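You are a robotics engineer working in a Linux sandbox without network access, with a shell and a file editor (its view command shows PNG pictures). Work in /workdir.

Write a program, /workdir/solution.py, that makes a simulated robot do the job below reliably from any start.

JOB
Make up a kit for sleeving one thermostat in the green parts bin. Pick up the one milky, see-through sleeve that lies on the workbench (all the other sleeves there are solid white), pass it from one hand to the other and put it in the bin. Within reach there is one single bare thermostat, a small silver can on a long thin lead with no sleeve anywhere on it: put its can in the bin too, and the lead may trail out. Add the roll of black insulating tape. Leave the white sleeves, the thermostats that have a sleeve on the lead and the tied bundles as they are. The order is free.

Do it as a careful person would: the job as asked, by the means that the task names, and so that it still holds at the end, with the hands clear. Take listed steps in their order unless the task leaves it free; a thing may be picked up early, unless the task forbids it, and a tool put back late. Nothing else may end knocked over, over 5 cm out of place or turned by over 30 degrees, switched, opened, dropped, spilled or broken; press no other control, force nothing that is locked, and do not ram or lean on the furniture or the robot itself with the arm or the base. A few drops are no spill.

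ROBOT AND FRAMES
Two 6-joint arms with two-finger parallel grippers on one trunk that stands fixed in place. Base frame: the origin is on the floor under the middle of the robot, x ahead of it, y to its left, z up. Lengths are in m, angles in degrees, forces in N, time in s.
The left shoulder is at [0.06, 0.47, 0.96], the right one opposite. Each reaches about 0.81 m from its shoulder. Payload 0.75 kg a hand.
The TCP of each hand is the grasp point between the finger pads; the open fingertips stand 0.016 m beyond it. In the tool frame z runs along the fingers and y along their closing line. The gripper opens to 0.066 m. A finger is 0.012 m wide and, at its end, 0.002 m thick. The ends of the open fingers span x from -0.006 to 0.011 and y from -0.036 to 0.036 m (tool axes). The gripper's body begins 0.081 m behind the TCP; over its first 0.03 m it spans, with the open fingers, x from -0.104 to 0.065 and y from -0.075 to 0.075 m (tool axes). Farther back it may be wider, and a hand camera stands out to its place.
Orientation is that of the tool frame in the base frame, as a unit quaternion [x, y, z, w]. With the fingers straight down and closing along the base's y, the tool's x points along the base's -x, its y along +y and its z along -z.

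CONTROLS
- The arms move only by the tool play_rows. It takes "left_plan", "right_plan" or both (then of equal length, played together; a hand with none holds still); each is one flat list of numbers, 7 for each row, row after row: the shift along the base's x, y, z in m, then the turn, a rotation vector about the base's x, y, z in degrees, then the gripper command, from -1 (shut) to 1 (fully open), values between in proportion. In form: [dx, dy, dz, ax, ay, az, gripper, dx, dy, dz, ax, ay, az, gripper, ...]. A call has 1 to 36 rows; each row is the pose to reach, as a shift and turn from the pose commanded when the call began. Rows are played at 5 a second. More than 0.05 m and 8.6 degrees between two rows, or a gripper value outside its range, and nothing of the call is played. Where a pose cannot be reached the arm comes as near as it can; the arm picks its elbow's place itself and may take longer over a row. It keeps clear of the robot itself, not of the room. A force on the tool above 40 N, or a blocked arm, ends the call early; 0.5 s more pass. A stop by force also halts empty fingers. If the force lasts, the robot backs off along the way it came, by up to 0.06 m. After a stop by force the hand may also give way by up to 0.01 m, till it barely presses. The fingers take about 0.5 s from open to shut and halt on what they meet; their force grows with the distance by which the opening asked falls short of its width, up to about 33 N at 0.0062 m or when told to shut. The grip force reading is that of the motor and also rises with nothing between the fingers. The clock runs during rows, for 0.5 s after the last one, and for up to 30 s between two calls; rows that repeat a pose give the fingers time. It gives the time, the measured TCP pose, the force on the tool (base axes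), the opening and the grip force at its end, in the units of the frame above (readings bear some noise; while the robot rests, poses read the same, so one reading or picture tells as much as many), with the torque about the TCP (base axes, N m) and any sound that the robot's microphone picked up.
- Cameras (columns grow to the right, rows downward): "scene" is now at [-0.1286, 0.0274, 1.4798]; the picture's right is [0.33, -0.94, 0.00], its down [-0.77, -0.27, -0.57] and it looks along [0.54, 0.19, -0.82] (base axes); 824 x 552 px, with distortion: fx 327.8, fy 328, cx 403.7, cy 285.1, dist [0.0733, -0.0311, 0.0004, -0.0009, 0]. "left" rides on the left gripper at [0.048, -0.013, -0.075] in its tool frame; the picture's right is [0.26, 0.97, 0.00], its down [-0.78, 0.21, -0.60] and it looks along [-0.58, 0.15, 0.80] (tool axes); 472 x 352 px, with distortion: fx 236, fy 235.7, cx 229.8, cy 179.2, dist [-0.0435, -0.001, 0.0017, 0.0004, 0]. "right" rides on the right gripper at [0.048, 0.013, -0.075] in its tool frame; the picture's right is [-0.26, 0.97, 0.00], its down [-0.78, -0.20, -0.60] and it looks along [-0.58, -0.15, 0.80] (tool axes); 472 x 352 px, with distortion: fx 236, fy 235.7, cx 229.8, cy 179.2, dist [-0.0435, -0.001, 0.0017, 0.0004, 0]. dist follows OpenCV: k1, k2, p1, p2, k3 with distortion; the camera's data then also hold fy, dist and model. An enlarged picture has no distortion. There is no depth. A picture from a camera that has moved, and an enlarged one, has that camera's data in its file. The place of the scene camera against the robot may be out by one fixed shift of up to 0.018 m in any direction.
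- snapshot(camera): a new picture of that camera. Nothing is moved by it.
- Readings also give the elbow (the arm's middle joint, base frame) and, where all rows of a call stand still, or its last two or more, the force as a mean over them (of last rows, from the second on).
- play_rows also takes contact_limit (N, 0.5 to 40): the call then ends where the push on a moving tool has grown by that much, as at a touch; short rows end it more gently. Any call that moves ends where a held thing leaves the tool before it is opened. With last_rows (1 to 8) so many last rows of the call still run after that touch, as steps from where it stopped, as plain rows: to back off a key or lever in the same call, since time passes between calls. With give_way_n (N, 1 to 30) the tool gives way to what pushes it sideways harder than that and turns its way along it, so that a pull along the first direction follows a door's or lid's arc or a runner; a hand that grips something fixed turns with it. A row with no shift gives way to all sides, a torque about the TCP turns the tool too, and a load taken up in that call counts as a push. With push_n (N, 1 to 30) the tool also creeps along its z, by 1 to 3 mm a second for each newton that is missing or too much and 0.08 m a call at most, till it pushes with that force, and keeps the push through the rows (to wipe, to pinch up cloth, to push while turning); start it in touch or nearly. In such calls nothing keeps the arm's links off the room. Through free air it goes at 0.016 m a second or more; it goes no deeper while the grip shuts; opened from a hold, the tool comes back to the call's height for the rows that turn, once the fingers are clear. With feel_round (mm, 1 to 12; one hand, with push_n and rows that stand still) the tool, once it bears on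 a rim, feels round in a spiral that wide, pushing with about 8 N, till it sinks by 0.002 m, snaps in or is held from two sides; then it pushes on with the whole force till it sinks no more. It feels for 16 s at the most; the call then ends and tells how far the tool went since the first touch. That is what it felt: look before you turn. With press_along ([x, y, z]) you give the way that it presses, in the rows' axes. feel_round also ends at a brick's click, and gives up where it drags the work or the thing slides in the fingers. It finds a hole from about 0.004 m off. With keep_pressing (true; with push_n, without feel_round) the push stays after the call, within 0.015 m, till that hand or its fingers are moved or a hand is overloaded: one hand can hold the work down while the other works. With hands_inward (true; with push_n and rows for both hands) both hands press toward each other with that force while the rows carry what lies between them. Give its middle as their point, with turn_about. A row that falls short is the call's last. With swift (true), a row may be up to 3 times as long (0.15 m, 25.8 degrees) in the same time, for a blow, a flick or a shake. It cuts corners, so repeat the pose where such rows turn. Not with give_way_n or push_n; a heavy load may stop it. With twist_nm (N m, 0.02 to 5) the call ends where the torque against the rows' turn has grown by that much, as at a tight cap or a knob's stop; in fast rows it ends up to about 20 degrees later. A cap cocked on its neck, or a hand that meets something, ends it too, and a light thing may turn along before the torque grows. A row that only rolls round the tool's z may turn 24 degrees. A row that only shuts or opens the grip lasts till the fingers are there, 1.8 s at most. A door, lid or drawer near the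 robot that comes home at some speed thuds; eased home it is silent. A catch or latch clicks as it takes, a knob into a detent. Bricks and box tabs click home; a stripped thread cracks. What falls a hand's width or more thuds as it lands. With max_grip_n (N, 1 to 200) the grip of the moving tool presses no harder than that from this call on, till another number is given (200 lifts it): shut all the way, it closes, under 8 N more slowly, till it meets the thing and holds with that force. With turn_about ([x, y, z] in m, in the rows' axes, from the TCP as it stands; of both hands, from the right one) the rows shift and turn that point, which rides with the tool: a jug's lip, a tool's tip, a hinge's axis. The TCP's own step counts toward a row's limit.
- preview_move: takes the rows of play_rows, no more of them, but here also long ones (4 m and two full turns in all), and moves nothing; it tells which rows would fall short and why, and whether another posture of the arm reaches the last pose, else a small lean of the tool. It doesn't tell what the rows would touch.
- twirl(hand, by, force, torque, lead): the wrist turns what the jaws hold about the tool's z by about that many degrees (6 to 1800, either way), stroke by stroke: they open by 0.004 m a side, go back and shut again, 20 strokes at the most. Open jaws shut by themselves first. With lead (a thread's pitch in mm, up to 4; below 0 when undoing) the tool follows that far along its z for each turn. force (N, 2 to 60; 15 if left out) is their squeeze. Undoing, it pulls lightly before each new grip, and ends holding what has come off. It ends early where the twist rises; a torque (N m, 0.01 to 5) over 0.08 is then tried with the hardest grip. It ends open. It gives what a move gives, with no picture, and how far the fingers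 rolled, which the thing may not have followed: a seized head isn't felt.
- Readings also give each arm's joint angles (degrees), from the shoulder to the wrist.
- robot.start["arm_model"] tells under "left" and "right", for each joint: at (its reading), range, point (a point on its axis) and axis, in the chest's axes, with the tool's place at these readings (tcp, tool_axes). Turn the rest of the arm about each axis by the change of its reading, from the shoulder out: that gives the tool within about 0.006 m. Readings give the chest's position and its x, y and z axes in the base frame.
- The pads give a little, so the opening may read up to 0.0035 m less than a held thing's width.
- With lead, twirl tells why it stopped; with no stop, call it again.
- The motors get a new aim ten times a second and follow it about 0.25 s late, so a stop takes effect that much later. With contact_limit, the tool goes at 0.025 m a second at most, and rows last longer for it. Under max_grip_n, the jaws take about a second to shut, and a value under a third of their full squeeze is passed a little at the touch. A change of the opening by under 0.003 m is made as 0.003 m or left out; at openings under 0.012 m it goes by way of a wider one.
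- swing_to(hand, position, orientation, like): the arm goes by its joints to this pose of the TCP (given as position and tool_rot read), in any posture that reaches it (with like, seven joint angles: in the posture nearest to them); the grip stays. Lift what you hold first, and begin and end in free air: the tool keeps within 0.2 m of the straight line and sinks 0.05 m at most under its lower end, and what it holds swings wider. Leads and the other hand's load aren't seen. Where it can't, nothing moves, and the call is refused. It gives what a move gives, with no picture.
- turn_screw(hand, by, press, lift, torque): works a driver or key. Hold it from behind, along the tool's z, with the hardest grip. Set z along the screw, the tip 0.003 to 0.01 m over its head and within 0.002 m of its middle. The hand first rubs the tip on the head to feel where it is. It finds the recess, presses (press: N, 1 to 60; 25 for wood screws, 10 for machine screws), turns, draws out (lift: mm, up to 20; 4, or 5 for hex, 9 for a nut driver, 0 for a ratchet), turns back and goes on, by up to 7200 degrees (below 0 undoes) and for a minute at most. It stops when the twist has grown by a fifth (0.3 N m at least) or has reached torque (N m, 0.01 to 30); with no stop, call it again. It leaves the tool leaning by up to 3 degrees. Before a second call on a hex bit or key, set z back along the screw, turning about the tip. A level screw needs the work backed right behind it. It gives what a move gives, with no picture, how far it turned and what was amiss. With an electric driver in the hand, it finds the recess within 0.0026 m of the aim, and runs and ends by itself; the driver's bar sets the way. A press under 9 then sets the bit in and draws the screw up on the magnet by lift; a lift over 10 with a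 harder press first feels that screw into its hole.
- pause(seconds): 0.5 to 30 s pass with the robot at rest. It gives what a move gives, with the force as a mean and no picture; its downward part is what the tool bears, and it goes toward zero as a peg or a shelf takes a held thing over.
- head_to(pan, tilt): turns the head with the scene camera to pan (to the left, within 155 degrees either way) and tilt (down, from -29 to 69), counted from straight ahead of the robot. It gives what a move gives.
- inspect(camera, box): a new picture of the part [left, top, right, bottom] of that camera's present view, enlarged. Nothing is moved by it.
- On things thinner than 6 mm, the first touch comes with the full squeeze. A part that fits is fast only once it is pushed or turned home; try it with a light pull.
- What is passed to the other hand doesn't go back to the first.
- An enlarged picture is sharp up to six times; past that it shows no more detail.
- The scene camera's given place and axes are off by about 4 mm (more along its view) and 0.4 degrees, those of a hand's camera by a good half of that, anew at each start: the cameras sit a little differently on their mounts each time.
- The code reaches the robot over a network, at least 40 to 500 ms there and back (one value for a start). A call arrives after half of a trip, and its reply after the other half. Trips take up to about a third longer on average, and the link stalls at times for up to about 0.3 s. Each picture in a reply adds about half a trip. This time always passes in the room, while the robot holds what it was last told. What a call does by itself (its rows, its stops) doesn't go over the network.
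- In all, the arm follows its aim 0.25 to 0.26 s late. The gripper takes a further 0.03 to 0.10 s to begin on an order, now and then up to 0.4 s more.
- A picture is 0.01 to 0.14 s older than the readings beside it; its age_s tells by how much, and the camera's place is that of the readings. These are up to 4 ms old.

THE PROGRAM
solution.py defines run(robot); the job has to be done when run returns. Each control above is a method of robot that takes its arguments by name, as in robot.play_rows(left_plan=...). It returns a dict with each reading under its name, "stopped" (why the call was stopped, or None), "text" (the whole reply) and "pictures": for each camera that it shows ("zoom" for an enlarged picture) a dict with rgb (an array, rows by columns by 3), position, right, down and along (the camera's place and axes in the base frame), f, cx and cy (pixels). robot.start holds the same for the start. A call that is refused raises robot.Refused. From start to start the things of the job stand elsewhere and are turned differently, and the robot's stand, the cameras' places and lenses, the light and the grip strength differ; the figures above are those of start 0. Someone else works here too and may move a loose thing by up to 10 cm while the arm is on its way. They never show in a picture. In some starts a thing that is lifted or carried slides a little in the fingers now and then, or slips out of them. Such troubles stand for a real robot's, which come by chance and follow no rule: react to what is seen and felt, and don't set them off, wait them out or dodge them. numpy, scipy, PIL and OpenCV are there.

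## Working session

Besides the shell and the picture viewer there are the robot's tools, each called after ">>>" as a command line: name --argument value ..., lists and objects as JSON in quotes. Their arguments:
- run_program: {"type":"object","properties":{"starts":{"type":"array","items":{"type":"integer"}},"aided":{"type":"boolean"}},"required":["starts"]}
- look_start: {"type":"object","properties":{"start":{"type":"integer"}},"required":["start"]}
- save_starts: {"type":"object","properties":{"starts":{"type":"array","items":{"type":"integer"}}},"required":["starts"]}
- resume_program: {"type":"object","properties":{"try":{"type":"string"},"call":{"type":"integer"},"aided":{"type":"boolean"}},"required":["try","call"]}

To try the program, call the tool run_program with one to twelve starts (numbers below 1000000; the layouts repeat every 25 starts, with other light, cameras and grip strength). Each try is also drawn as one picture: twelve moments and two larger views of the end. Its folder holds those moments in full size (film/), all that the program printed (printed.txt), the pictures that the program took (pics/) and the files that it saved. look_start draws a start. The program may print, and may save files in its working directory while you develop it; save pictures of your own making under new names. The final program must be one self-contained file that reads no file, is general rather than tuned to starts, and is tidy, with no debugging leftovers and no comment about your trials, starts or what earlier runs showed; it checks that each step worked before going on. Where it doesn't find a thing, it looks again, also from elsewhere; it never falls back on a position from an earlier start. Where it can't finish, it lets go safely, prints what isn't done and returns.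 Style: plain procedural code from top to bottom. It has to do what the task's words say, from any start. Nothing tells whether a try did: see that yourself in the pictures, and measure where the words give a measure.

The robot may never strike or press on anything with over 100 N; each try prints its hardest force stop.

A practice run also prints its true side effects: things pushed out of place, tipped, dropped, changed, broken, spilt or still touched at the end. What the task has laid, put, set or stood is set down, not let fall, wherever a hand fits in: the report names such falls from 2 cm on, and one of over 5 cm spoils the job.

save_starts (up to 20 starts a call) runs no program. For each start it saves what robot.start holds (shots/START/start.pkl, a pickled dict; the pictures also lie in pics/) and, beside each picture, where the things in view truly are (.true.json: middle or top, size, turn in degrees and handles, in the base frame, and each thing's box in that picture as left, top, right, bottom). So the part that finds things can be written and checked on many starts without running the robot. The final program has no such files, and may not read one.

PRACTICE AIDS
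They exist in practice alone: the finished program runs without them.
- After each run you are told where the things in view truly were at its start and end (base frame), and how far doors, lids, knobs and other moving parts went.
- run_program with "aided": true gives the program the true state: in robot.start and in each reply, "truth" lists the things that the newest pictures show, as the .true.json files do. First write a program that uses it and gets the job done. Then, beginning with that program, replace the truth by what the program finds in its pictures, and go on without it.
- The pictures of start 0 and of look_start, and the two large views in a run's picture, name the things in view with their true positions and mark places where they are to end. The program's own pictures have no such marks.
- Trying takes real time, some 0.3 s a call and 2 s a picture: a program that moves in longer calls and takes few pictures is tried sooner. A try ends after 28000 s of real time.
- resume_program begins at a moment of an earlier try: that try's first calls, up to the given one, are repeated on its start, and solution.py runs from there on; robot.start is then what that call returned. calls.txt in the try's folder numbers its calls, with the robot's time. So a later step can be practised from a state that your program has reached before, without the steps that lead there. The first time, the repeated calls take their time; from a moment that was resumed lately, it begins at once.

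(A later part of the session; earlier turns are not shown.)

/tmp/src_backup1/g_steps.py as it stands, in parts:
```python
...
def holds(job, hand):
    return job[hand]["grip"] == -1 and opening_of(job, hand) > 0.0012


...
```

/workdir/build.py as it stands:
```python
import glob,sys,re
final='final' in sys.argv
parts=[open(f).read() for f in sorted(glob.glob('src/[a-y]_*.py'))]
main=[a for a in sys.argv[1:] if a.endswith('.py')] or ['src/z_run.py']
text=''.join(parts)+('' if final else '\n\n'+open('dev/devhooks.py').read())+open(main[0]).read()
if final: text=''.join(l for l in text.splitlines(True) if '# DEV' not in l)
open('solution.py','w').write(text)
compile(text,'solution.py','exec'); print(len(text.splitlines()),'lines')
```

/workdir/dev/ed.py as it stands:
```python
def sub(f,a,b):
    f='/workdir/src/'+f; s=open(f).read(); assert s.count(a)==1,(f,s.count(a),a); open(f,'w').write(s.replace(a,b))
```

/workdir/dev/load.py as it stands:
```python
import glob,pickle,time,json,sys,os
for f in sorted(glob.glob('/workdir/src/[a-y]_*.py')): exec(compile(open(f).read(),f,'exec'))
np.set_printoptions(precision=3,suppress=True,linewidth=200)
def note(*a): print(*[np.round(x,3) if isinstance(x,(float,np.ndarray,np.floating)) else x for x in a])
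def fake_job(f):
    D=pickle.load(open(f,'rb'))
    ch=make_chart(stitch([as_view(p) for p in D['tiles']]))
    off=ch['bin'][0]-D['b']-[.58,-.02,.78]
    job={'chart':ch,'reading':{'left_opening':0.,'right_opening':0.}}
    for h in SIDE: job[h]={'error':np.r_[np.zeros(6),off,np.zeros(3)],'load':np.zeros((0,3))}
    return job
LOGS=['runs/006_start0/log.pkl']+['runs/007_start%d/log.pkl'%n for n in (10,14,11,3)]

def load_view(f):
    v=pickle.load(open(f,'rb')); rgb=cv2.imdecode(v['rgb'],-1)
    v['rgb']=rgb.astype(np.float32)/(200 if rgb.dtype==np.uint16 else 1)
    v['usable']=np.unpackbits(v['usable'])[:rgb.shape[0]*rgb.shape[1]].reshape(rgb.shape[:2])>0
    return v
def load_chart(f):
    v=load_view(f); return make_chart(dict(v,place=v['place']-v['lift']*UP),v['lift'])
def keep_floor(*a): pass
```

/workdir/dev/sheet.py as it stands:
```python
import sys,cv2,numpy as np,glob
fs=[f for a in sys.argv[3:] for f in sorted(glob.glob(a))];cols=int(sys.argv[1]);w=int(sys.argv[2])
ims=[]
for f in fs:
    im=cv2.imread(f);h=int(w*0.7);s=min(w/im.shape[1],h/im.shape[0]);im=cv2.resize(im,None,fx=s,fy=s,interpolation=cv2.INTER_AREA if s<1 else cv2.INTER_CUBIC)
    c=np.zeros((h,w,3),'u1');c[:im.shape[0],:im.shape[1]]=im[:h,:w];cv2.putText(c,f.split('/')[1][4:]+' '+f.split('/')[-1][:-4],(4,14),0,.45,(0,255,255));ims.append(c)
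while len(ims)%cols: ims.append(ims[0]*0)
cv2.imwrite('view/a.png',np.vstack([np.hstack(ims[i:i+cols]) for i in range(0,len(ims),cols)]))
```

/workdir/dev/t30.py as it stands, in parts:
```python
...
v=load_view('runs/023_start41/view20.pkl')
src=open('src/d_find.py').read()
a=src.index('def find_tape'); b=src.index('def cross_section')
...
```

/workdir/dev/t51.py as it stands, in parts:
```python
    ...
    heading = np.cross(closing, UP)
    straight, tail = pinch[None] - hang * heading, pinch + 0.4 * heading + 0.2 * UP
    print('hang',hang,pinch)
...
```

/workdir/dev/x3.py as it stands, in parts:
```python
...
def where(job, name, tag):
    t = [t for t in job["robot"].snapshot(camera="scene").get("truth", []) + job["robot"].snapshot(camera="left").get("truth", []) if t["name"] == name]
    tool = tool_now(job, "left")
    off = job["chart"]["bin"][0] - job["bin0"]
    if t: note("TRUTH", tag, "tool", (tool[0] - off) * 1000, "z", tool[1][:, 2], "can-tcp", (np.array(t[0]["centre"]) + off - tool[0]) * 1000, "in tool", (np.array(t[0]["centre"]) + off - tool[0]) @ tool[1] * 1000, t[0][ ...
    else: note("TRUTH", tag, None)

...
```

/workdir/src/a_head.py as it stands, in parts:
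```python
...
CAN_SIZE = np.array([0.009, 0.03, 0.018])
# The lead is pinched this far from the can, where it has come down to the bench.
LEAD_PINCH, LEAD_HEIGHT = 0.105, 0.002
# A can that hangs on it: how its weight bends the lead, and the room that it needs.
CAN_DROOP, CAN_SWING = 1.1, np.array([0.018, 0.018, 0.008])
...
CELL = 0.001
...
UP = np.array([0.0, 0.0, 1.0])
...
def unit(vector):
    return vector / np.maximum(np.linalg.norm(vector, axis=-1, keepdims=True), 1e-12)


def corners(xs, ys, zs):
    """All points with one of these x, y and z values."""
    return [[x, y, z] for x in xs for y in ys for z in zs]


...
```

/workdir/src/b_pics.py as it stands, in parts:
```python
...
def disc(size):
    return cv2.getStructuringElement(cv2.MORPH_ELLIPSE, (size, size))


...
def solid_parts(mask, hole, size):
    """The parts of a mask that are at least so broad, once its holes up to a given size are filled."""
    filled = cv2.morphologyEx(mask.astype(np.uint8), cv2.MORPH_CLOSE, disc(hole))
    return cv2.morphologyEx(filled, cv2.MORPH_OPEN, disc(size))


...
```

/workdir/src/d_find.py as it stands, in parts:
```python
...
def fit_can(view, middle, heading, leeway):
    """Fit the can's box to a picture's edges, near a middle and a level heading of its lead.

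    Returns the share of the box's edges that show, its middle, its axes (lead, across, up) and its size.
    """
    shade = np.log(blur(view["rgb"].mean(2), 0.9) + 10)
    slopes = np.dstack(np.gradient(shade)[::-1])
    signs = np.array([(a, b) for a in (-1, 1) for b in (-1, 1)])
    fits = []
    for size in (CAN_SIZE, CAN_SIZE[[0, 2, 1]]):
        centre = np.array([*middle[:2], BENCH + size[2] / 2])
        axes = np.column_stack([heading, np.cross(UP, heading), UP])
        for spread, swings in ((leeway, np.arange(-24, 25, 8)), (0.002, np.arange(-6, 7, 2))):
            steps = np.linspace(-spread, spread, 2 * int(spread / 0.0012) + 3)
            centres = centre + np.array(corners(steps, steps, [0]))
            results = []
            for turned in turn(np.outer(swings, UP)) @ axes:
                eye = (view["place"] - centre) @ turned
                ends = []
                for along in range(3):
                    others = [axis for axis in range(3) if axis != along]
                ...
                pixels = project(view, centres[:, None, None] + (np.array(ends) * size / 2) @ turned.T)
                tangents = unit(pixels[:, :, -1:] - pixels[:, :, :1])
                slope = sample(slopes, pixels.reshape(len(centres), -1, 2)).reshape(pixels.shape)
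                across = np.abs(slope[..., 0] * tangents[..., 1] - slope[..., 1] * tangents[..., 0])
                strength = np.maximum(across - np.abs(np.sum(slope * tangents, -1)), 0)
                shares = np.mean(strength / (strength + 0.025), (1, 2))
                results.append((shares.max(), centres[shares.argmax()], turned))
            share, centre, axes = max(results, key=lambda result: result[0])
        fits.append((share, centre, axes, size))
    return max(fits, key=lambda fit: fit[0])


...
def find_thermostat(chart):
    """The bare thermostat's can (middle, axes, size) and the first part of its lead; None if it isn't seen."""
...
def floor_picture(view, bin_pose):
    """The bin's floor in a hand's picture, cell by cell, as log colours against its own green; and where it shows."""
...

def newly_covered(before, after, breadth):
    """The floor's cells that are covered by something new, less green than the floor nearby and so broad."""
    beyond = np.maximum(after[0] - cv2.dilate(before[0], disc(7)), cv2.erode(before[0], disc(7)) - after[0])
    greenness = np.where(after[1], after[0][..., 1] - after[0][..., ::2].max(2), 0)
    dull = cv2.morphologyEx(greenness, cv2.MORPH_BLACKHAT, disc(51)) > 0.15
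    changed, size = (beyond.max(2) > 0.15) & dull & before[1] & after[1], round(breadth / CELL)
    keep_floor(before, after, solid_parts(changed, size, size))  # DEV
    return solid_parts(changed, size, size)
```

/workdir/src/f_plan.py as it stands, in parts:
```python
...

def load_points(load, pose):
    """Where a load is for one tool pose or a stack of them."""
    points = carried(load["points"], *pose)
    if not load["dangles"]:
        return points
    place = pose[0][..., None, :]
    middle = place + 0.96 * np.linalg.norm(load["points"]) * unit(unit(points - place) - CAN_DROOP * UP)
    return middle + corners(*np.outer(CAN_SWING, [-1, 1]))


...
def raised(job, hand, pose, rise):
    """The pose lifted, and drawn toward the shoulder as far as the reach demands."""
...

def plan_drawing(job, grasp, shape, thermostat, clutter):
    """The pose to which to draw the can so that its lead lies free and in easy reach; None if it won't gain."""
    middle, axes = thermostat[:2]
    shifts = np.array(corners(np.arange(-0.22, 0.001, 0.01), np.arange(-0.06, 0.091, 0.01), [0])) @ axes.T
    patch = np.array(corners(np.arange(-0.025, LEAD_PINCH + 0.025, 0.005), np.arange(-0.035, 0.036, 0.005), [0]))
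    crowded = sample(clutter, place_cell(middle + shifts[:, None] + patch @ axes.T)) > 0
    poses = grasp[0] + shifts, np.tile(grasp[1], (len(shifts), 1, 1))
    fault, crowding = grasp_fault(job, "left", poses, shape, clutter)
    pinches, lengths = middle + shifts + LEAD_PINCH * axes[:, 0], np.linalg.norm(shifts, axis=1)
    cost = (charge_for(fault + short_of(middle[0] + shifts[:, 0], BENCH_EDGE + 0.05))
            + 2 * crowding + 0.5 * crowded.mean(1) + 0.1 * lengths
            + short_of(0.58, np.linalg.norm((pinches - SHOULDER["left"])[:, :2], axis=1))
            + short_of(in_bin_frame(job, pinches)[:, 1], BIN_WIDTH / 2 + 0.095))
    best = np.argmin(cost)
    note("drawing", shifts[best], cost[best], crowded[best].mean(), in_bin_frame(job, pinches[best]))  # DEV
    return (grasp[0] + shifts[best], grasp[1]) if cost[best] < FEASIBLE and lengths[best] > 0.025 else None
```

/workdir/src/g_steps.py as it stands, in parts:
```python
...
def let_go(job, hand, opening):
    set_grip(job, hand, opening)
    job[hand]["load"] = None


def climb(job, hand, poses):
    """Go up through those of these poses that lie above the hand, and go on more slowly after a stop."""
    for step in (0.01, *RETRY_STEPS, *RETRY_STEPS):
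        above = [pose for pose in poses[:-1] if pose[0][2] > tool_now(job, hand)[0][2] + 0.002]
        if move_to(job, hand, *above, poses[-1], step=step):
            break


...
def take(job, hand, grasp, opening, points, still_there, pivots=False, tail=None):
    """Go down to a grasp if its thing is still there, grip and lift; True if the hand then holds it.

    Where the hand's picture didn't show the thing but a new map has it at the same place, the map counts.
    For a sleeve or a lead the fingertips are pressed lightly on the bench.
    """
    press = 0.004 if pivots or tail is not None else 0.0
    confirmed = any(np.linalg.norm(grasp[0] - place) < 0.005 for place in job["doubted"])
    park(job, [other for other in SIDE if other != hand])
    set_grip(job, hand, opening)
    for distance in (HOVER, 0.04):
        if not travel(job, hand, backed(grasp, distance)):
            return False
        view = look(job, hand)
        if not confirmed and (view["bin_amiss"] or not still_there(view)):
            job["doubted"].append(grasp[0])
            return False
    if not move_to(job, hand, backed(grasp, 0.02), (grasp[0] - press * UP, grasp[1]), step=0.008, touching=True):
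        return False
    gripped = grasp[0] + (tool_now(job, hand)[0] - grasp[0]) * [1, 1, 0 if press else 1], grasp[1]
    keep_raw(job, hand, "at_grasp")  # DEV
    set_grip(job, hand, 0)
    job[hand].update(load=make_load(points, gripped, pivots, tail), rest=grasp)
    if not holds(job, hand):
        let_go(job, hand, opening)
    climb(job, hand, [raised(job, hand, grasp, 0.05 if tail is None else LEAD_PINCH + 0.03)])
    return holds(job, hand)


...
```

>>> resume_program --try "036_start86" --call 127

```text
start 86: the program ran to its end; ended at 450 s after 41 calls; force stops 0; side effects: none; picture: runs/038_start86/film.png
truly, at the start (base frame, m): milky sleeve middle [0.524, 0.04, 0.782], turned -90.0 degrees; green parts bin middle [0.58, -0.12, 0.842], turned -90.0 degrees; thermostat middle [0.617, 0.064, 0.789], turned -104.0 degrees; insulating tape middle [0.466, 0.048, 0.789], turned -96.0 degrees; sleeved thermostat middle [0.438, 0.127, 0.789], turned -102.0 degrees; lead wire middle [0.39, 0.203, 0.782]; half-fitted sleeve middle [0.382, 0.213, 0.782], turned 84.0 degrees; half-sleeved thermostat middle [0.402, -0.029, 0.789], turned 4.0 degrees; sleeved thermostat middle [0.472, 0.143, 0.789], turned -82.0 degrees; sleeved thermostat middle [0.463, 0.186, 0.789], turned -76.0 degrees; sleeved thermostat middle [0.451, 0.23, 0.789], turned -90.0 degrees; fitted sleeve middle [0.491, 0.125, 0.785], turned 5.0 degrees; sleeved thermostat middle [0.489, 0.172, 0.789], turned -130.0 degrees; fitted sleeve middle [0.526, 0.153, 0.785], turned 12.0 degrees; fitted sleeve middle [0.517, 0.19, 0.785], turned 0.0 degrees; fitted sleeve middle [0.537, 0.148, 0.788], turned -19.0 degrees
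truly, at the end (base frame, m): milky sleeve middle [0.561, -0.13, 0.787], turned 138.0 degrees; green parts bin middle [0.58, -0.12, 0.842], turned -90.0 degrees; thermostat middle [0.474, 0.081, 0.785], turned -134.0 degrees; insulating tape middle [0.598, -0.119, 0.796], turned -105.0 degrees; wide sleeve bundle middle [0.429, -0.428, 0.809], turned -90.0 degrees; sleeve middle [0.52, 0.383, 0.782], turned -44.0 degrees; half-fitted sleeve middle [0.382, 0.213, 0.782], turned 84.0 degrees; sleeve middle [0.523, 0.362, 0.782], turned 132.0 degrees; lead wire middle [0.39, 0.203, 0.782]; sleeve middle [0.547, 0.418, 0.782], turned 168.0 degrees; sleeved thermostat middle [0.451, 0.23, 0.789], turned -90.0 degrees; sleeve middle [0.547, 0.382, 0.784], turned -40.0 degrees; sleeve middle [0.56, 0.504, 0.782], turned -28.0 degrees; sleeve middle [0.556, 0.382, 0.782], turned -45.0 degrees
stat 1 443 | Not done: the milky sleeve isn't known to be in the bin.
Not done: the tape isn't known to be in the bin.
Not done: the sleeve wasn't passed from one hand to the other.
```

```bash
cd /workdir && grep -v "^move\|^travel\|-> look" runs/038_start86/notes.txt | cut -c1-200; R=runs/038_start86; ls $R | tr '\n' ' '; python3 dev/sheet.py 4 400 $R/look*.jpg
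```

```text
chart -> 01 [ 0.572 -0.13   0.78 ] -0.1326 -0.004324
grip left 361.1 0.066 0.0659 0.1 None
look left True [-12.8  -5.9   4.5] [ 1.1 -2.3 -1.7] [2.5 4.2 3.5] 394/432 185/185
grip left 369.7 0.066 0.0659 0 None
look left True [ 0.7 -0.1 -1.3] [0.259 0.079 0.261] [2.8 1.8 1.8] 374/448 268/268
grip right 382 0.066 0.0655 0.1 None
look right True [-14.   -3.4   1.6] [ 0.564  0.476 -0.23 ] [3.3 5.6 4.1] 66/234 368/368
grip right 387.7 0.066 0.0655 0.1 None
look right True [ 0.8 -2.7 -3.4] [ 0.127 -0.567 -0.449] [1.3 1.3 1.9] 303/410 261/266
grip right 393.4 0.066 0.0655 0.1 None
look right True [ 4.1 -3.1  0.6] [-0.4   -0.339  0.671] [1.5 1.  0.7] 239/496 300/304
chart -> 07 [ 0.572 -0.13   0.78 ] -0.1322 -0.004324
===== bare thermostat 0 411.7
[0.473 0.072 0.78 ] around 0.03 469 thin 0.96 share 0.40 score 94
grasp left 0 -24 0 0.004802 0 0
grip left 415.5 0.024 0.0241 0.1 None
look left True [-1.4 -0.3 -1.4] [ 0.039 -0.035  0.1  ] [1.2 1.  0.7] 412/542 308/308
lead evidence 20 [0. 0. 0. 0. 0. 0. 0. 0. 0. 0. 0. 0. 0. 0. 0. 0. 0. 0. 0. 0.]
chart -> 09 [ 0.572 -0.13   0.78 ] -0.1337 -0.004324
[0.474 0.072 0.78 ] around 0.03 264 thin 0.98 share 0.37 score 87
grip right 435.1 0.066 0.0655 0 None
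look right True [1.9 0.  0.7] [-0.081 -0.47   0.534] [1.3 1.  0.6] 269/530 291/291
area 535 False
calls.txt chart01.pkl chart07.pkl chart09.pkl film film.png look01_chart.jpg look02.jpg look03.jpg look04.jpg look05.jpg look06.jpg look07_chart.jpg look08.jpg look09_chart.jpg look10.jpg look11_floor.jpg notes.txt pics printed.txt solution.py view02.pkl view03.pkl view04.pkl view05.pkl view06.pkl view08.pkl view10.pkl 
```

View /workdir/view/a.png

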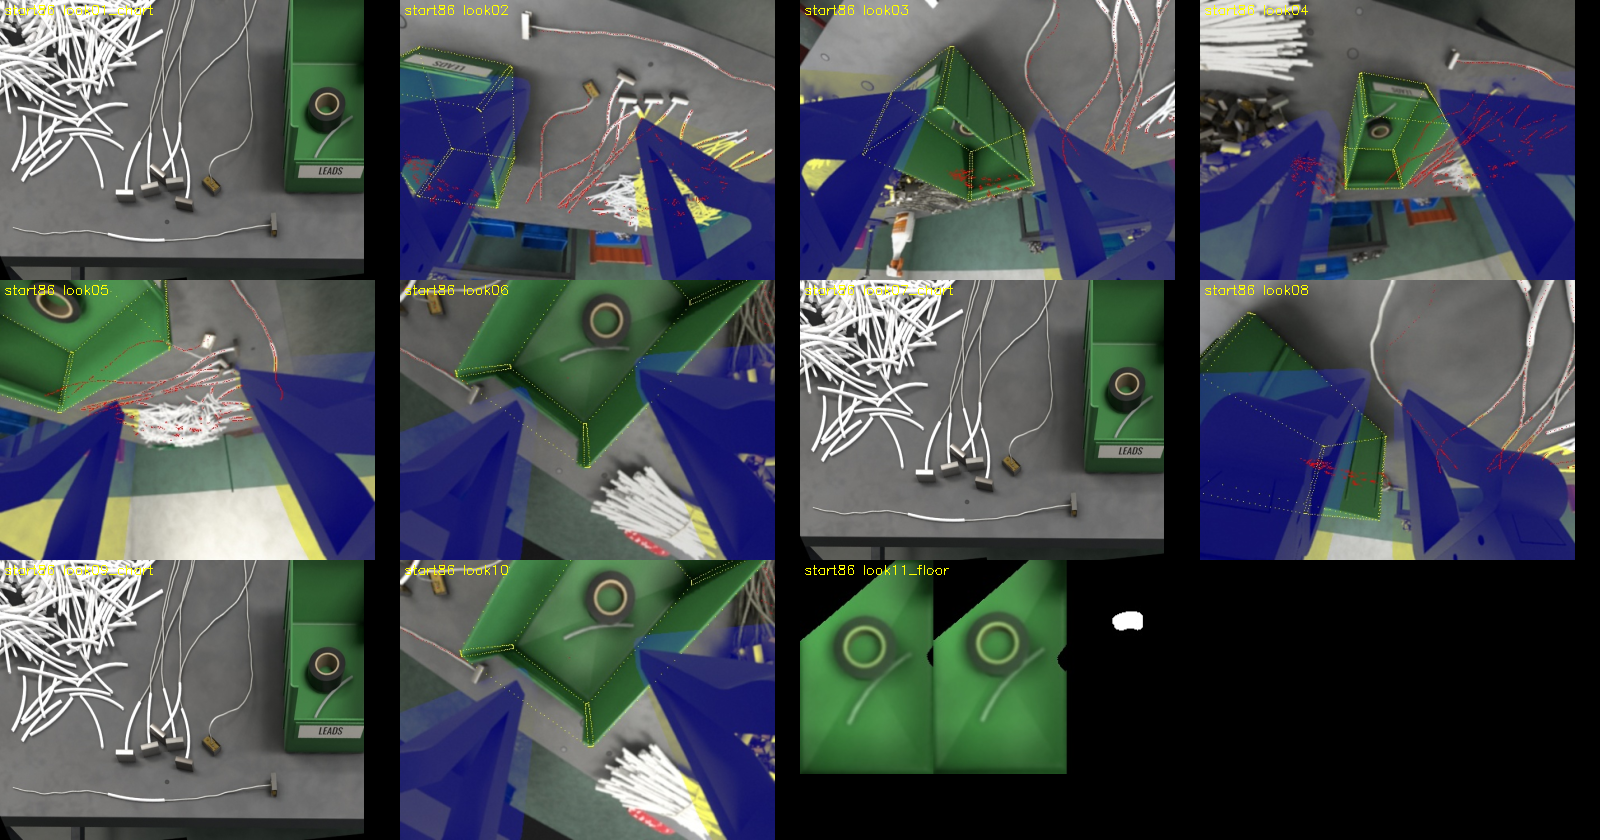

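```bash
cd /workdir && cat dev/t46.py; ls runs/*/chart*.pkl | wc -l; grep -n "LEAD_PINCH" src/*.py | cut -c1-190
```

```text
exec(open('dev/load.py').read())
P=pickle.load(open('dev/floors.pkl','rb'))
def cov(before,after,close,opn,t1,t2):
    beyond = np.maximum(after[0] - cv2.dilate(before[0], disc(7)), cv2.erode(before[0], disc(7)) - after[0])
    greenness = np.where(after[1], after[0][..., 1] - after[0][..., ::2].max(2), 0)
    dull = cv2.morphologyEx(greenness, cv2.MORPH_BLACKHAT, disc(51)) > t2
    ch=((beyond.max(2) > t1) & dull & before[1] & after[1]).astype('u1')
    return int(cv2.morphologyEx(cv2.morphologyEx(ch,cv2.MORPH_CLOSE,disc(close)),cv2.MORPH_OPEN,disc(opn)).sum())
for name,vs in (('bare',[(3,8,.2,.15),(9,9,.2,.15),(11,11,.2,.15),(11,11,.15,.1),(9,9,.15,.1)]),('tape',[(3,7,.2,.15),(7,7,.2,.15),(7,7,.15,.1)]),('milky',[(3,3,.2,.15),(3,3,.15,.1)])):
    for v in vs:
        pos=[];neg=[]
        for p in P:
            if p[1]!=name: continue
            a=cov(p[3],p[4],*v)
            (neg if p[2][0] in('0','207') else pos).append((a,p[0]))
        print(name,v,'pos',sorted(pos)[:5],'neg',sorted(neg)[::-1][:4],len(pos),len(neg))
564
src/a_head.py:21:LEAD_PINCH, LEAD_HEIGHT = 0.105, 0.002
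src/f_plan.py:321:    patch = np.array(corners(np.arange(-0.025, LEAD_PINCH + 0.025, 0.005), np.arange(-0.035, 0.036, 0.005), [0]))
src/f_plan.py:325:    pinches, lengths = middle + shifts + LEAD_PINCH * axes[:, 0], np.linalg.norm(shifts, axis=1)
src/g_steps.py:33:        travel(job, hand, raised(job, hand, job[hand]["rest"], LEAD_PINCH + 0.03))
src/g_steps.py:150:    climb(job, hand, [raised(job, hand, grasp, 0.05 if tail is None else LEAD_PINCH + 0.03)])
src/g_steps.py:324:    far_enough = np.linalg.norm(line - middle, axis=1) > LEAD_PINCH
src/g_steps.py:332:        straight, tail = pinch[None] - LEAD_PINCH * heading, pinch + 0.4 * heading + 0.2 * UP
```

```bash
cd /workdir && python3 - <<'E'
exec(open('dev/ed.py').read())
s=open('src/d_find.py').read()
a=s.index("def newly_covered"); b=s.index("    return solid_parts(changed, size, size)\n")+len("    return solid_parts(changed, size, size)\n")
s=s[:a]+'''def newly_covered(before, after, breadth):
    """The floor's cells that are covered by something new, less green than the floor nearby and so broad.

    The two pictures may lie some millimetres apart, so of several shifts the one that leaves least counts.
    """
    greenness = np.where(after[1], after[0][..., 1] - after[0][..., ::2].max(2), 0)
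    dull = after[1] & (cv2.morphologyEx(greenness, cv2.MORPH_BLACKHAT, disc(51)) > 0.15)
    former, size = (cv2.dilate(before[0], disc(7)), cv2.erode(before[0], disc(7)), before[1]), round(breadth / CELL)
    results = []
    for *shift, _ in corners(range(-6, 7, 3), range(-6, 7, 3), [0]):
        most, least, shows = (np.roll(part, shift, (0, 1)) for part in former)
        changed = np.maximum(after[0] - most, least - after[0]).max(2) > 0.15
        results.append(solid_parts(changed & dull & shows, size, size))
    keep_floor(before, after, min(results, key=np.sum))  # DEV
    return min(results, key=np.sum)
'''+s[b:]
open('src/d_find.py','w').write(s)

sub('d_find.py','''    Returns the share of the box's edges that show, its middle, its axes (lead, across, up) and its size.
''','''    Returns the share of the box's edges that show, its middle, its axes (lead, across, up) and its size.
    A can that lies on its face may be turned any way, and has to fit clearly better than one that stands.
''')
sub('d_find.py','''    for size in (CAN_SIZE, CAN_SIZE[[0, 2, 1]]):
''','''    for order, most_swing, trust in (([0, 1, 2], 24, 1.0), ([0, 2, 1], 24, 1.0), ([2, 1, 0], 88, 0.85)):
        size = CAN_SIZE[order]
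''')
sub('d_find.py','''((leeway, np.arange(-24, 25, 8)), (0.002, np.arange(-6, 7, 2)))''','''((leeway, np.arange(-most_swing, most_swing + 1, 8)), (0.002, np.arange(-6, 7, 2)))''')
sub('d_find.py','''        fits.append((share, centre, axes, size))
''','''        fits.append((trust * share, centre, axes, size))
    if globals().get("SHOW"): print("   fits", [round(float(f[0]), 2) for f in fits], fits[0][1])  # DEV
''')
E
cat > dev/t52.py <<'E'
exec(open('dev/load.py').read())
P=pickle.load(open('dev/floors.pkl','rb'))
for name,b in (('milky',.003),('tape',.007),('bare',.011)):
    pos=[];neg=[]
    for p in P:
        if p[1]!=name: continue
        a=int(newly_covered(p[3],p[4],b).sum())
        (neg if p[2][0] in('0','207') else pos).append((a,p[0]))
    print(name,'pos',sorted(pos)[:6],'neg',sorted(neg)[::-1][:4],len(pos),len(neg))
def fl(f):
    v=load_view(f); return floor_picture(v,v['bin'])
t=time.time()
print('038', newly_covered(fl('runs/038_start86/view06.pkl'),fl('runs/038_start86/view10.pkl'),.011).sum(), '037',newly_covered(fl('runs/037_start86/view29.pkl'),fl('runs/037_start86/view49.pkl'),.011).sum(),time.time()-t)
E
python3 dev/t52.py
cat > dev/t53.py <<'E'
exec(open('dev/load.py').read())
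note=lambda *a:None
SHOW=True
for f in sys.argv[1:]:
    ch=load_chart(f); t=time.time(); print(f); th=find_thermostat(ch)
    print('  ->',None if th is None else (th[0],th[2],round(np.degrees(np.arctan2(th[1][1,0],th[1][0,0])))),'%.1fs'%(time.time()-t))
E
python3 dev/t53.py runs/038_start86/chart0*.pkl runs/037_start86/chart*.pkl
```

```text
runs/038_start86/chart01.pkl
   fits [0.36, 0.38, 0.55] [0.456 0.074 0.789]
  -> (array([0.466, 0.072, 0.784]), array([0.018, 0.03 , 0.009]), -45) 0.5s
runs/038_start86/chart07.pkl
   fits [0.37, 0.4, 0.54] [0.456 0.075 0.789]
  -> (array([0.466, 0.072, 0.784]), array([0.018, 0.03 , 0.009]), -42) 0.6s
runs/038_start86/chart09.pkl
   fits [0.36, 0.37, 0.56] [0.456 0.074 0.789]
  -> (array([0.466, 0.072, 0.784]), array([0.018, 0.03 , 0.009]), -45) 0.5s
runs/037_start86/chart01.pkl
   fits [0.65, 0.33, 0.47] [0.608 0.054 0.789]
  -> (array([0.608, 0.054, 0.789]), array([0.009, 0.03 , 0.018]), -16) 0.5s
runs/037_start86/chart07.pkl
   fits [0.65, 0.34, 0.48] [0.608 0.054 0.789]
  -> (array([0.608, 0.054, 0.789]), array([0.009, 0.03 , 0.018]), -14) 0.5s
runs/037_start86/chart18.pkl
   fits [0.66, 0.34, 0.47] [0.608 0.054 0.789]
  -> (array([0.608, 0.054, 0.789]), array([0.009, 0.03 , 0.018]), -14) 0.5s
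runs/037_start86/chart28.pkl
   fits [0.65, 0.33, 0.47] [0.607 0.055 0.789]
  -> (array([0.607, 0.055, 0.789]), array([0.009, 0.03 , 0.018]), -10) 0.5s
runs/037_start86/chart34.pkl
   fits [0.73, 0.41, 0.42] [0.416 0.07  0.789]
  -> (array([0.416, 0.07 , 0.789]), array([0.009, 0.03 , 0.018]), -19) 0.5s
runs/037_start86/chart38.pkl
   fits [0.63, 0.45, 0.6] [0.448 0.044 0.789]
  -> (array([0.448, 0.044, 0.789]), array([0.009, 0.03 , 0.018]), -7) 0.5s
runs/037_start86/chart40.pkl
   fits [0.64, 0.46, 0.6] [0.448 0.044 0.789]
  -> (array([0.448, 0.044, 0.789]), array([0.009, 0.03 , 0.018]), -7) 0.5s
runs/037_start86/chart48.pkl
  -> None 0.4sTraceback (most recent call last):
  File "/workdir/dev/t52.py", line 2, in <module>
    P=pickle.load(open('dev/floors.pkl','rb'))
                  ~~~~^^^^^^^^^^^^^^^^^^^^^^^
FileNotFoundError: [Errno 2] No such file or directory: 'dev/floors.pkl'
```

```bash
cd /workdir && cat dev/t45.py | head -30; cat > dev/t54.py <<'E'
exec(open('dev/load.py').read())
note=lambda *a:None
import io,contextlib
SHOW=True
fs=sorted(glob.glob('runs/0[2-3]*/chart*.pkl'))[int(sys.argv[1])::2]
for f in fs:
    ch=load_chart(f)
    if ch is None: continue
    b=io.StringIO()
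    with contextlib.redirect_stdout(b): th=find_thermostat(ch)
    print(f[5:],None if th is None else (th[0][:2].round(3).tolist(),(th[2]*1000).round().astype(int).tolist()),b.getvalue().replace('\n',' ').replace('   fits',''),flush=True)
E
(OMP_NUM_THREADS=1 python3 dev/t54.py 0 > /tmp/o0.txt 2>&1 & OMP_NUM_THREADS=1 python3 dev/t54.py 1 > /tmp/o1.txt 2>&1; wait); cat /tmp/o0.txt /tmp/o1.txt | sort > /tmp/o.txt; wc -l /tmp/o.txt; grep -c None /tmp/o.txt; grep "18, 30, 9" /tmp/o.txt | cut -c1-200
```

```text
exec(open('dev/load.py').read())
import re
P=[]
for d in sorted(glob.glob('runs/02[3-6]_start*')+glob.glob('runs/03[2-9]_start*')):
    if not os.path.exists(d+'/notes.txt'): continue
    L=open(d+'/notes.txt').read().splitlines()
    name=None; last=None; prev=None
    for i,l in enumerate(L):
        m=re.match(r'\s+-> look(\d+)',l)
        if m: last=int(m.group(1))
        if l.startswith('====='):
            if name is None: prev=last
            name=l.split()[1]
        if l.startswith('area'):
            va,vb=[load_view(f'{d}/view{n:02d}.pkl') for n in (prev,last)]
            P.append((d[6:8]+'/'+d[14:],name,l.split()[1:],floor_picture(va,va['bin']),floor_picture(vb,vb['bin'])))
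            prev=last
pickle.dump(P,open('dev/floors.pkl','wb')); print(len(P))
504 /tmp/o.txt
118
025_start46/chart101.pkl ([0.481, 0.146], [18, 30, 9])  [0.33, 0.43, 0.55] [0.467 0.141 0.789]  [0.33, 0.43, 0.55] [0.467 0.141 0.789] 
025_start46/chart111.pkl ([0.481, 0.146], [18, 30, 9])  [0.33, 0.43, 0.55] [0.467 0.141 0.789]  [0.33, 0.43, 0.55] [0.467 0.141 0.789] 
025_start46/chart121.pkl ([0.481, 0.146], [18, 30, 9])  [0.34, 0.42, 0.55] [0.467 0.141 0.789]  [0.34, 0.42, 0.55] [0.467 0.141 0.789] 
025_start46/chart131.pkl ([0.481, 0.146], [18, 30, 9])  [0.33, 0.43, 0.55] [0.468 0.142 0.789]  [0.33, 0.43, 0.55] [0.468 0.142 0.789] 
025_start46/chart141.pkl ([0.481, 0.146], [18, 30, 9])  [0.32, 0.41, 0.55] [0.474 0.145 0.789]  [0.32, 0.41, 0.55] [0.474 0.145 0.789] 
025_start46/chart46.pkl ([0.479, 0.145], [18, 30, 9])  [0.34, 0.36, 0.54] [0.468 0.142 0.789] 
025_start46/chart49.pkl ([0.481, 0.141], [18, 30, 9])  [0.35, 0.37, 0.52] [0.471 0.143 0.789]  [0.49, 0.38, 0.47] [0.558 0.266 0.789] 
025_start46/chart51.pkl ([0.481, 0.146], [18, 30, 9])  [0.34, 0.41, 0.55] [0.467 0.141 0.789]  [0.34, 0.41, 0.55] [0.467 0.141 0.789] 
025_start46/chart53.pkl ([0.481, 0.146], [18, 30, 9])  [0.34, 0.43, 0.55] [0.468 0.142 0.789]  [0.34, 0.43, 0.55] [0.468 0.142 0.789] 
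025_start46/chart61.pkl ([0.481, 0.146], [18, 30, 9])  [0.34, 0.42, 0.54] [0.467 0.141 0.789]  [0.34, 0.42, 0.54] [0.467 0.141 0.789] 
025_start46/chart71.pkl ([0.481, 0.146], [18, 30, 9])  [0.32, 0.42, 0.55] [0.467 0.141 0.789]  [0.32, 0.42, 0.55] [0.467 0.141 0.789] 
025_start46/chart81.pkl ([0.481, 0.146], [18, 30, 9])  [0.33, 0.42, 0.55] [0.467 0.141 0.789]  [0.33, 0.42, 0.55] [0.467 0.141 0.789] 
025_start46/chart91.pkl ([0.481, 0.146], [18, 30, 9])  [0.34, 0.43, 0.54] [0.467 0.141 0.789]  [0.34, 0.43, 0.54] [0.467 0.141 0.789] 
038_start86/chart01.pkl ([0.466, 0.072], [18, 30, 9])  [0.36, 0.38, 0.55] [0.456 0.074 0.789] 
038_start86/chart07.pkl ([0.466, 0.072], [18, 30, 9])  [0.37, 0.4, 0.54] [0.456 0.075 0.789] 
038_start86/chart09.pkl ([0.466, 0.072], [18, 30, 9])  [0.36, 0.37, 0.56] [0.456 0.074 0.789] 
```

```bash
cd /workdir && python3 - <<'E'
import re,numpy as np
r=[]
for l in open('/tmp/o.txt'):
    if '9, 30, 18' in l or '9, 18, 30' in l:
        f=[list(map(float,m)) for m in re.findall(r'\[(0\.\d+), (0\.\d+), (0\.\d+)\] \[',l)]
        f=max(f,key=max); r.append((round(f[2]/.85/max(f[:2]),2),l.split()[0]))
r.sort(reverse=True); print(len(r),r[:14]); print(np.percentile([x[0] for x in r],[5,50,90,95]))
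E
sed -i "s#dev/floors.pkl#/tmp/floors.pkl#" dev/t45.py dev/t52.py; python3 dev/t45.py; python3 dev/t52.py
```

```text
370 [(1.12, '037_start86/chart38.pkl'), (1.1, '037_start86/chart40.pkl'), (0.9, '025_start45/chart30.pkl'), (0.89, '025_start45/chart07.pkl'), (0.87, '037_start86/chart07.pkl'), (0.87, '033_start67/chart29.pkl'), (0.87, '026_start53/chart28.pkl'), (0.87, '025_start45/chart26.pkl'), (0.87, '025_start45/chart11.pkl'), (0.87, '024_start33/chart07.pkl'), (0.87, '023_start42/chart27.pkl'), (0.87, '023_start42/chart01.pkl'), (0.87, '023_start36/chart01.pkl'), (0.87, '020_start17/chart13.pkl')]
[0.61  0.77  0.841 0.86 ]
154
milky pos [(30, '23/33'), (422, '25/39'), (467, '25/46'), (488, '33/67'), (490, '24/38'), (490, '33/51')] neg [(0, '25/49'), (0, '25/49'), (0, '25/49'), (0, '25/49')] 40 9
tape pos [(1746, '37/86'), (2435, '26/56'), (2639, '25/45'), (2668, '26/61'), (2706, '33/58'), (2714, '32/55')] neg [(0, '26/53')] 43 1
bare pos [(0, '38/86'), (475, '23/41'), (502, '34/59'), (522, '23/33'), (524, '34/51'), (550, '33/58')] neg [(79, '25/44'), (0, '34/59'), (0, '34/59'), (0, '25/49')] 38 23
038 0 037 679 0.22299647331237793
```

```bash
cd /workdir && python3 - <<'E'
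exec(open('dev/ed.py').read())
sub('d_find.py','''    A can that lies on its face may be turned any way, and has to fit clearly better than one that stands.
''','''    It may stand on either edge, or lie on its face and be turned any way.
''')
sub('d_find.py','''    for order, most_swing, trust in (([0, 1, 2], 24, 1.0), ([0, 2, 1], 24, 1.0), ([2, 1, 0], 88, 0.85)):
        size = CAN_SIZE[order]
''','''    for size, most_swing in ((CAN_SIZE, 24), (CAN_SIZE[[0, 2, 1]], 24), (CAN_SIZE[::-1], 88)):
''')
sub('d_find.py','trust * share,','share,')
sub('d_find.py','''    if globals().get("SHOW"): print("   fits", [round(float(f[0]), 2) for f in fits], fits[0][1])  # DEV
''','')
sub('a_head.py','''# The lead is pinched this far from the can, where it has come down to the bench.
LEAD_PINCH, LEAD_HEIGHT = 0.105, 0.002
''','''# The lead is pinched this far from the can, where it has come down to the bench; farther if it arches.
LEAD_PINCH, ARCH_PINCH, LEAD_HEIGHT = 0.105, 0.145, 0.002
''')
sub('f_plan.py','''def plan_drawing(''','''def lead_course(thermostat):
    """How far from the can to pinch the lead, and level axes along it. From a can on its face it rises in an arch."""
    _, axes, size, lead = thermostat
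    if size[2] > CAN_SIZE[0]:
        return LEAD_PINCH, axes
    heading = unit(lead[:200][-1] - lead[0])
    return ARCH_PINCH, np.column_stack([heading, np.cross(UP, heading), UP])


def plan_drawing(''')
sub('f_plan.py','''    middle, axes = thermostat[:2]
    shifts =''','''    middle, (hang, axes) = thermostat[0], lead_course(thermostat)
    shifts =''')
sub('f_plan.py','np.arange(-0.025, LEAD_PINCH + 0.025, 0.005)','np.arange(-0.025, hang + 0.025, 0.005)')
sub('f_plan.py','shifts + LEAD_PINCH * axes[:, 0]','shifts + hang * axes[:, 0]')
sub('g_steps.py','''job[hand]["rest"], LEAD_PINCH + 0.03))''','''job[hand]["rest"], lift_for(job[hand]["load"])))''')
sub('g_steps.py','''    if not holds(job, hand):
        let_go(job, hand, opening)
    climb(job, hand, [raised(job, hand, grasp, 0.05 if tail is None else LEAD_PINCH + 0.03)])
''','''    rise = lift_for(job[hand]["load"])
    if not holds(job, hand):
        let_go(job, hand, opening)
    climb(job, hand, [raised(job, hand, grasp, rise)])
''')
sub('f_plan.py','''def load_points(''','''def lift_for(load):
    """How far the hand has to rise for a load to come clear of the bench."""
    return np.linalg.norm(load["points"]) + 0.03 if load["dangles"] else 0.05


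def load_points(''')
sub('g_steps.py','''    far_enough = np.linalg.norm(line - middle, axis=1) > LEAD_PINCH
''','''    hang = lead_course(thermostat)[0]
    far_enough = np.linalg.norm(line - middle, axis=1) > hang
''')
sub('g_steps.py','pinch[None] - LEAD_PINCH * heading','pinch[None] - hang * heading')
E
sed -n 140,156p src/g_steps.py; python3 build.py dev/m_thermo.py
```

```text
            job["doubted"].append(grasp[0])
            return False
    if not move_to(job, hand, backed(grasp, 0.02), (grasp[0] - press * UP, grasp[1]), step=0.008, touching=True):
        return False
    gripped = grasp[0] + (tool_now(job, hand)[0] - grasp[0]) * [1, 1, 0 if press else 1], grasp[1]
    keep_raw(job, hand, "at_grasp")  # DEV
    set_grip(job, hand, 0)
    job[hand].update(load=make_load(points, gripped, pivots, tail), rest=grasp)
    rise = lift_for(job[hand]["load"])
    if not holds(job, hand):
        let_go(job, hand, opening)
    climb(job, hand, [raised(job, hand, grasp, rise)])
    return holds(job, hand)


def come_over_bin(job, hand, pose, bin_stayed):
    """Bring the load to a pose over the bin, looking on the way; True if the bin is where the map has it."""
1737 lines
```

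>>> resume_program --try "036_start86" --call 127

```text
start 86: the program ran to its end; ended at 460 s after 66 calls; force stops 0; side effects: none; picture: runs/039_start86/film.png
truly, at the start (base frame, m): milky sleeve middle [0.524, 0.04, 0.782], turned -90.0 degrees; green parts bin middle [0.58, -0.12, 0.842], turned -90.0 degrees; thermostat middle [0.617, 0.064, 0.789], turned -104.0 degrees; insulating tape middle [0.466, 0.048, 0.789], turned -96.0 degrees; sleeved thermostat middle [0.438, 0.127, 0.789], turned -102.0 degrees; lead wire middle [0.39, 0.203, 0.782]; half-fitted sleeve middle [0.382, 0.213, 0.782], turned 84.0 degrees; half-sleeved thermostat middle [0.402, -0.029, 0.789], turned 4.0 degrees; sleeved thermostat middle [0.472, 0.143, 0.789], turned -82.0 degrees; sleeved thermostat middle [0.463, 0.186, 0.789], turned -76.0 degrees; sleeved thermostat middle [0.451, 0.23, 0.789], turned -90.0 degrees; fitted sleeve middle [0.491, 0.125, 0.785], turned 5.0 degrees; sleeved thermostat middle [0.489, 0.172, 0.789], turned -130.0 degrees; fitted sleeve middle [0.526, 0.153, 0.785], turned 12.0 degrees; fitted sleeve middle [0.517, 0.19, 0.785], turned 0.0 degrees; fitted sleeve middle [0.537, 0.148, 0.788], turned -19.0 degrees
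truly, at the end (base frame, m): milky sleeve middle [0.561, -0.13, 0.787], turned 138.0 degrees; green parts bin middle [0.58, -0.12, 0.842], turned -90.0 degrees; thermostat middle [0.428, 0.078, 0.785], turned -133.0 degrees; insulating tape middle [0.598, -0.119, 0.796], turned -105.0 degrees; wide sleeve bundle middle [0.429, -0.428, 0.809], turned -90.0 degrees; sleeve middle [0.52, 0.383, 0.782], turned -44.0 degrees; half-fitted sleeve middle [0.382, 0.213, 0.782], turned 84.0 degrees; sleeve middle [0.523, 0.362, 0.782], turned 132.0 degrees; lead wire middle [0.39, 0.203, 0.782]; sleeve middle [0.547, 0.418, 0.782], turned 168.0 degrees; sleeved thermostat middle [0.451, 0.23, 0.789], turned -90.0 degrees; sleeve middle [0.547, 0.382, 0.784], turned -40.0 degrees; sleeve middle [0.56, 0.504, 0.782], turned -28.0 degrees
Not done: the milky sleeve isn't known to be in the bin.
Not done: the tape isn't known to be in the bin.
Not done: the bare thermostat isn't known to be in the bin.
Not done: the sleeve wasn't passed from one hand to the other.
```

```bash
cd /workdir && R=runs/039_start86; awk '/===== bare/{p=1} p' $R/notes.txt | grep -v "^move\|^travel\|-> look" | cut -c1-200 | head -50; python3 dev/sheet.py 4 400 $(ls $R/look*.jpg | sed -n 7,14p)
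```

```text
===== bare thermostat 0 408.3
[0.473 0.072 0.78 ] around 0.03 469 thin 0.96 share 0.65 score 152
grasp left 0 -24 12 0.5656 0.06318 0.016
grasp left 0 0 0 3.287e-05 0 0
drawing [-0.045 -0.003  0.   ] 0.1327 0.01538 [-0.018  0.143  0.004]
grip left 412.3 0.05 0.05 0.1 None
look left True [ 2.2 -0.4 -0.7] [ 0.146 -0.292 -0.099] [1.4 1.2 1.2] 593/781 127/127
can seen 0.6589
look left True [-0.011 -0.2   -0.419] [ 0.073 -0.115  0.046] [1.4 1.  1.1] 360/528 103/103
can seen 0.6734
grip left 427.1 0 0.0289 25 None
grip left 436.4 0.0439 0.044 0.1 None
chart -> 11 [ 0.572 -0.13   0.78 ] -0.1315 -0.004302
[0.429 0.07  0.78 ] around 0.03 507 thin 0.97 share 0.73 score 174
===== bare thermostat 1 446.5
[0.429 0.07  0.78 ] around 0.03 507 thin 0.97 share 0.73 score 174
grasp left 0 -24 12 0.283 0.007 0.015
grasp left 0 0 0 8.117e-05 0 0
drawing [-0.019  0.007  0.   ] 0.1113 0.03932 [-0.036  0.158  0.004]
chart -> 12 [ 0.572 -0.13   0.78 ] -0.1357 -0.004302
[0.429 0.07  0.78 ] around 0.03 507 thin 0.98 share 0.73 score 175
===== bare thermostat 2 446.5
[0.429 0.07  0.78 ] around 0.03 507 thin 0.98 share 0.73 score 175
grasp left 0 -24 12 0.283 0.007 0.015
grasp left 0 0 0 8.166e-05 0 0
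drawing [-0.019  0.007  0.   ] 0.1113 0.03932 [-0.036  0.158  0.004]
chart -> 13 [ 0.572 -0.13   0.78 ] -0.1312 -0.004302
[0.429 0.07  0.78 ] around 0.03 507 thin 0.98 share 0.73 score 174
===== bare thermostat 3 446.5
[0.429 0.07  0.78 ] around 0.03 507 thin 0.98 share 0.73 score 174
grasp left 0 -24 12 0.283 0.007 0.015
grasp left 0 0 0 8.261e-05 0 0
drawing [-0.019  0.007  0.   ] 0.1114 0.03932 [-0.036  0.158  0.004]
chart -> 14 [ 0.572 -0.13   0.78 ] -0.1359 -0.004302
[0.429 0.07  0.78 ] around 0.03 507 thin 0.97 share 0.73 score 174
===== bare thermostat 4 446.5
[0.429 0.07  0.78 ] around 0.03 507 thin 0.97 share 0.73 score 174
grasp left 0 -24 12 0.283 0.007 0.015
grasp left 0 0 0 8.252e-05 0 0
drawing [-0.019  0.007  0.   ] 0.1105 0.03761 [-0.036  0.158  0.004]
chart -> 15 [ 0.572 -0.13   0.78 ] -0.1351 -0.004302
[0.429 0.07  0.78 ] around 0.03 507 thin 0.98 share 0.73 score 174
===== bare thermostat 5 446.5
[0.429 0.07  0.78 ] around 0.03 507 thin 0.98 share 0.73 score 174
grasp left 0 -24 12 0.283 0.007 0.015
grasp left 0 0 0 8.391e-05 0 0
drawing [-0.019  0.007  0.   ] 0.1114 0.03932 [-0.036  0.158  0.004]
chart -> 16 [ 0.572 -0.13   0.78 ] -0.1309 -0.004302
[0.429 0.07  0.78 ] around 0.03 507 thin 0.98 share 0.73 score 174
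```

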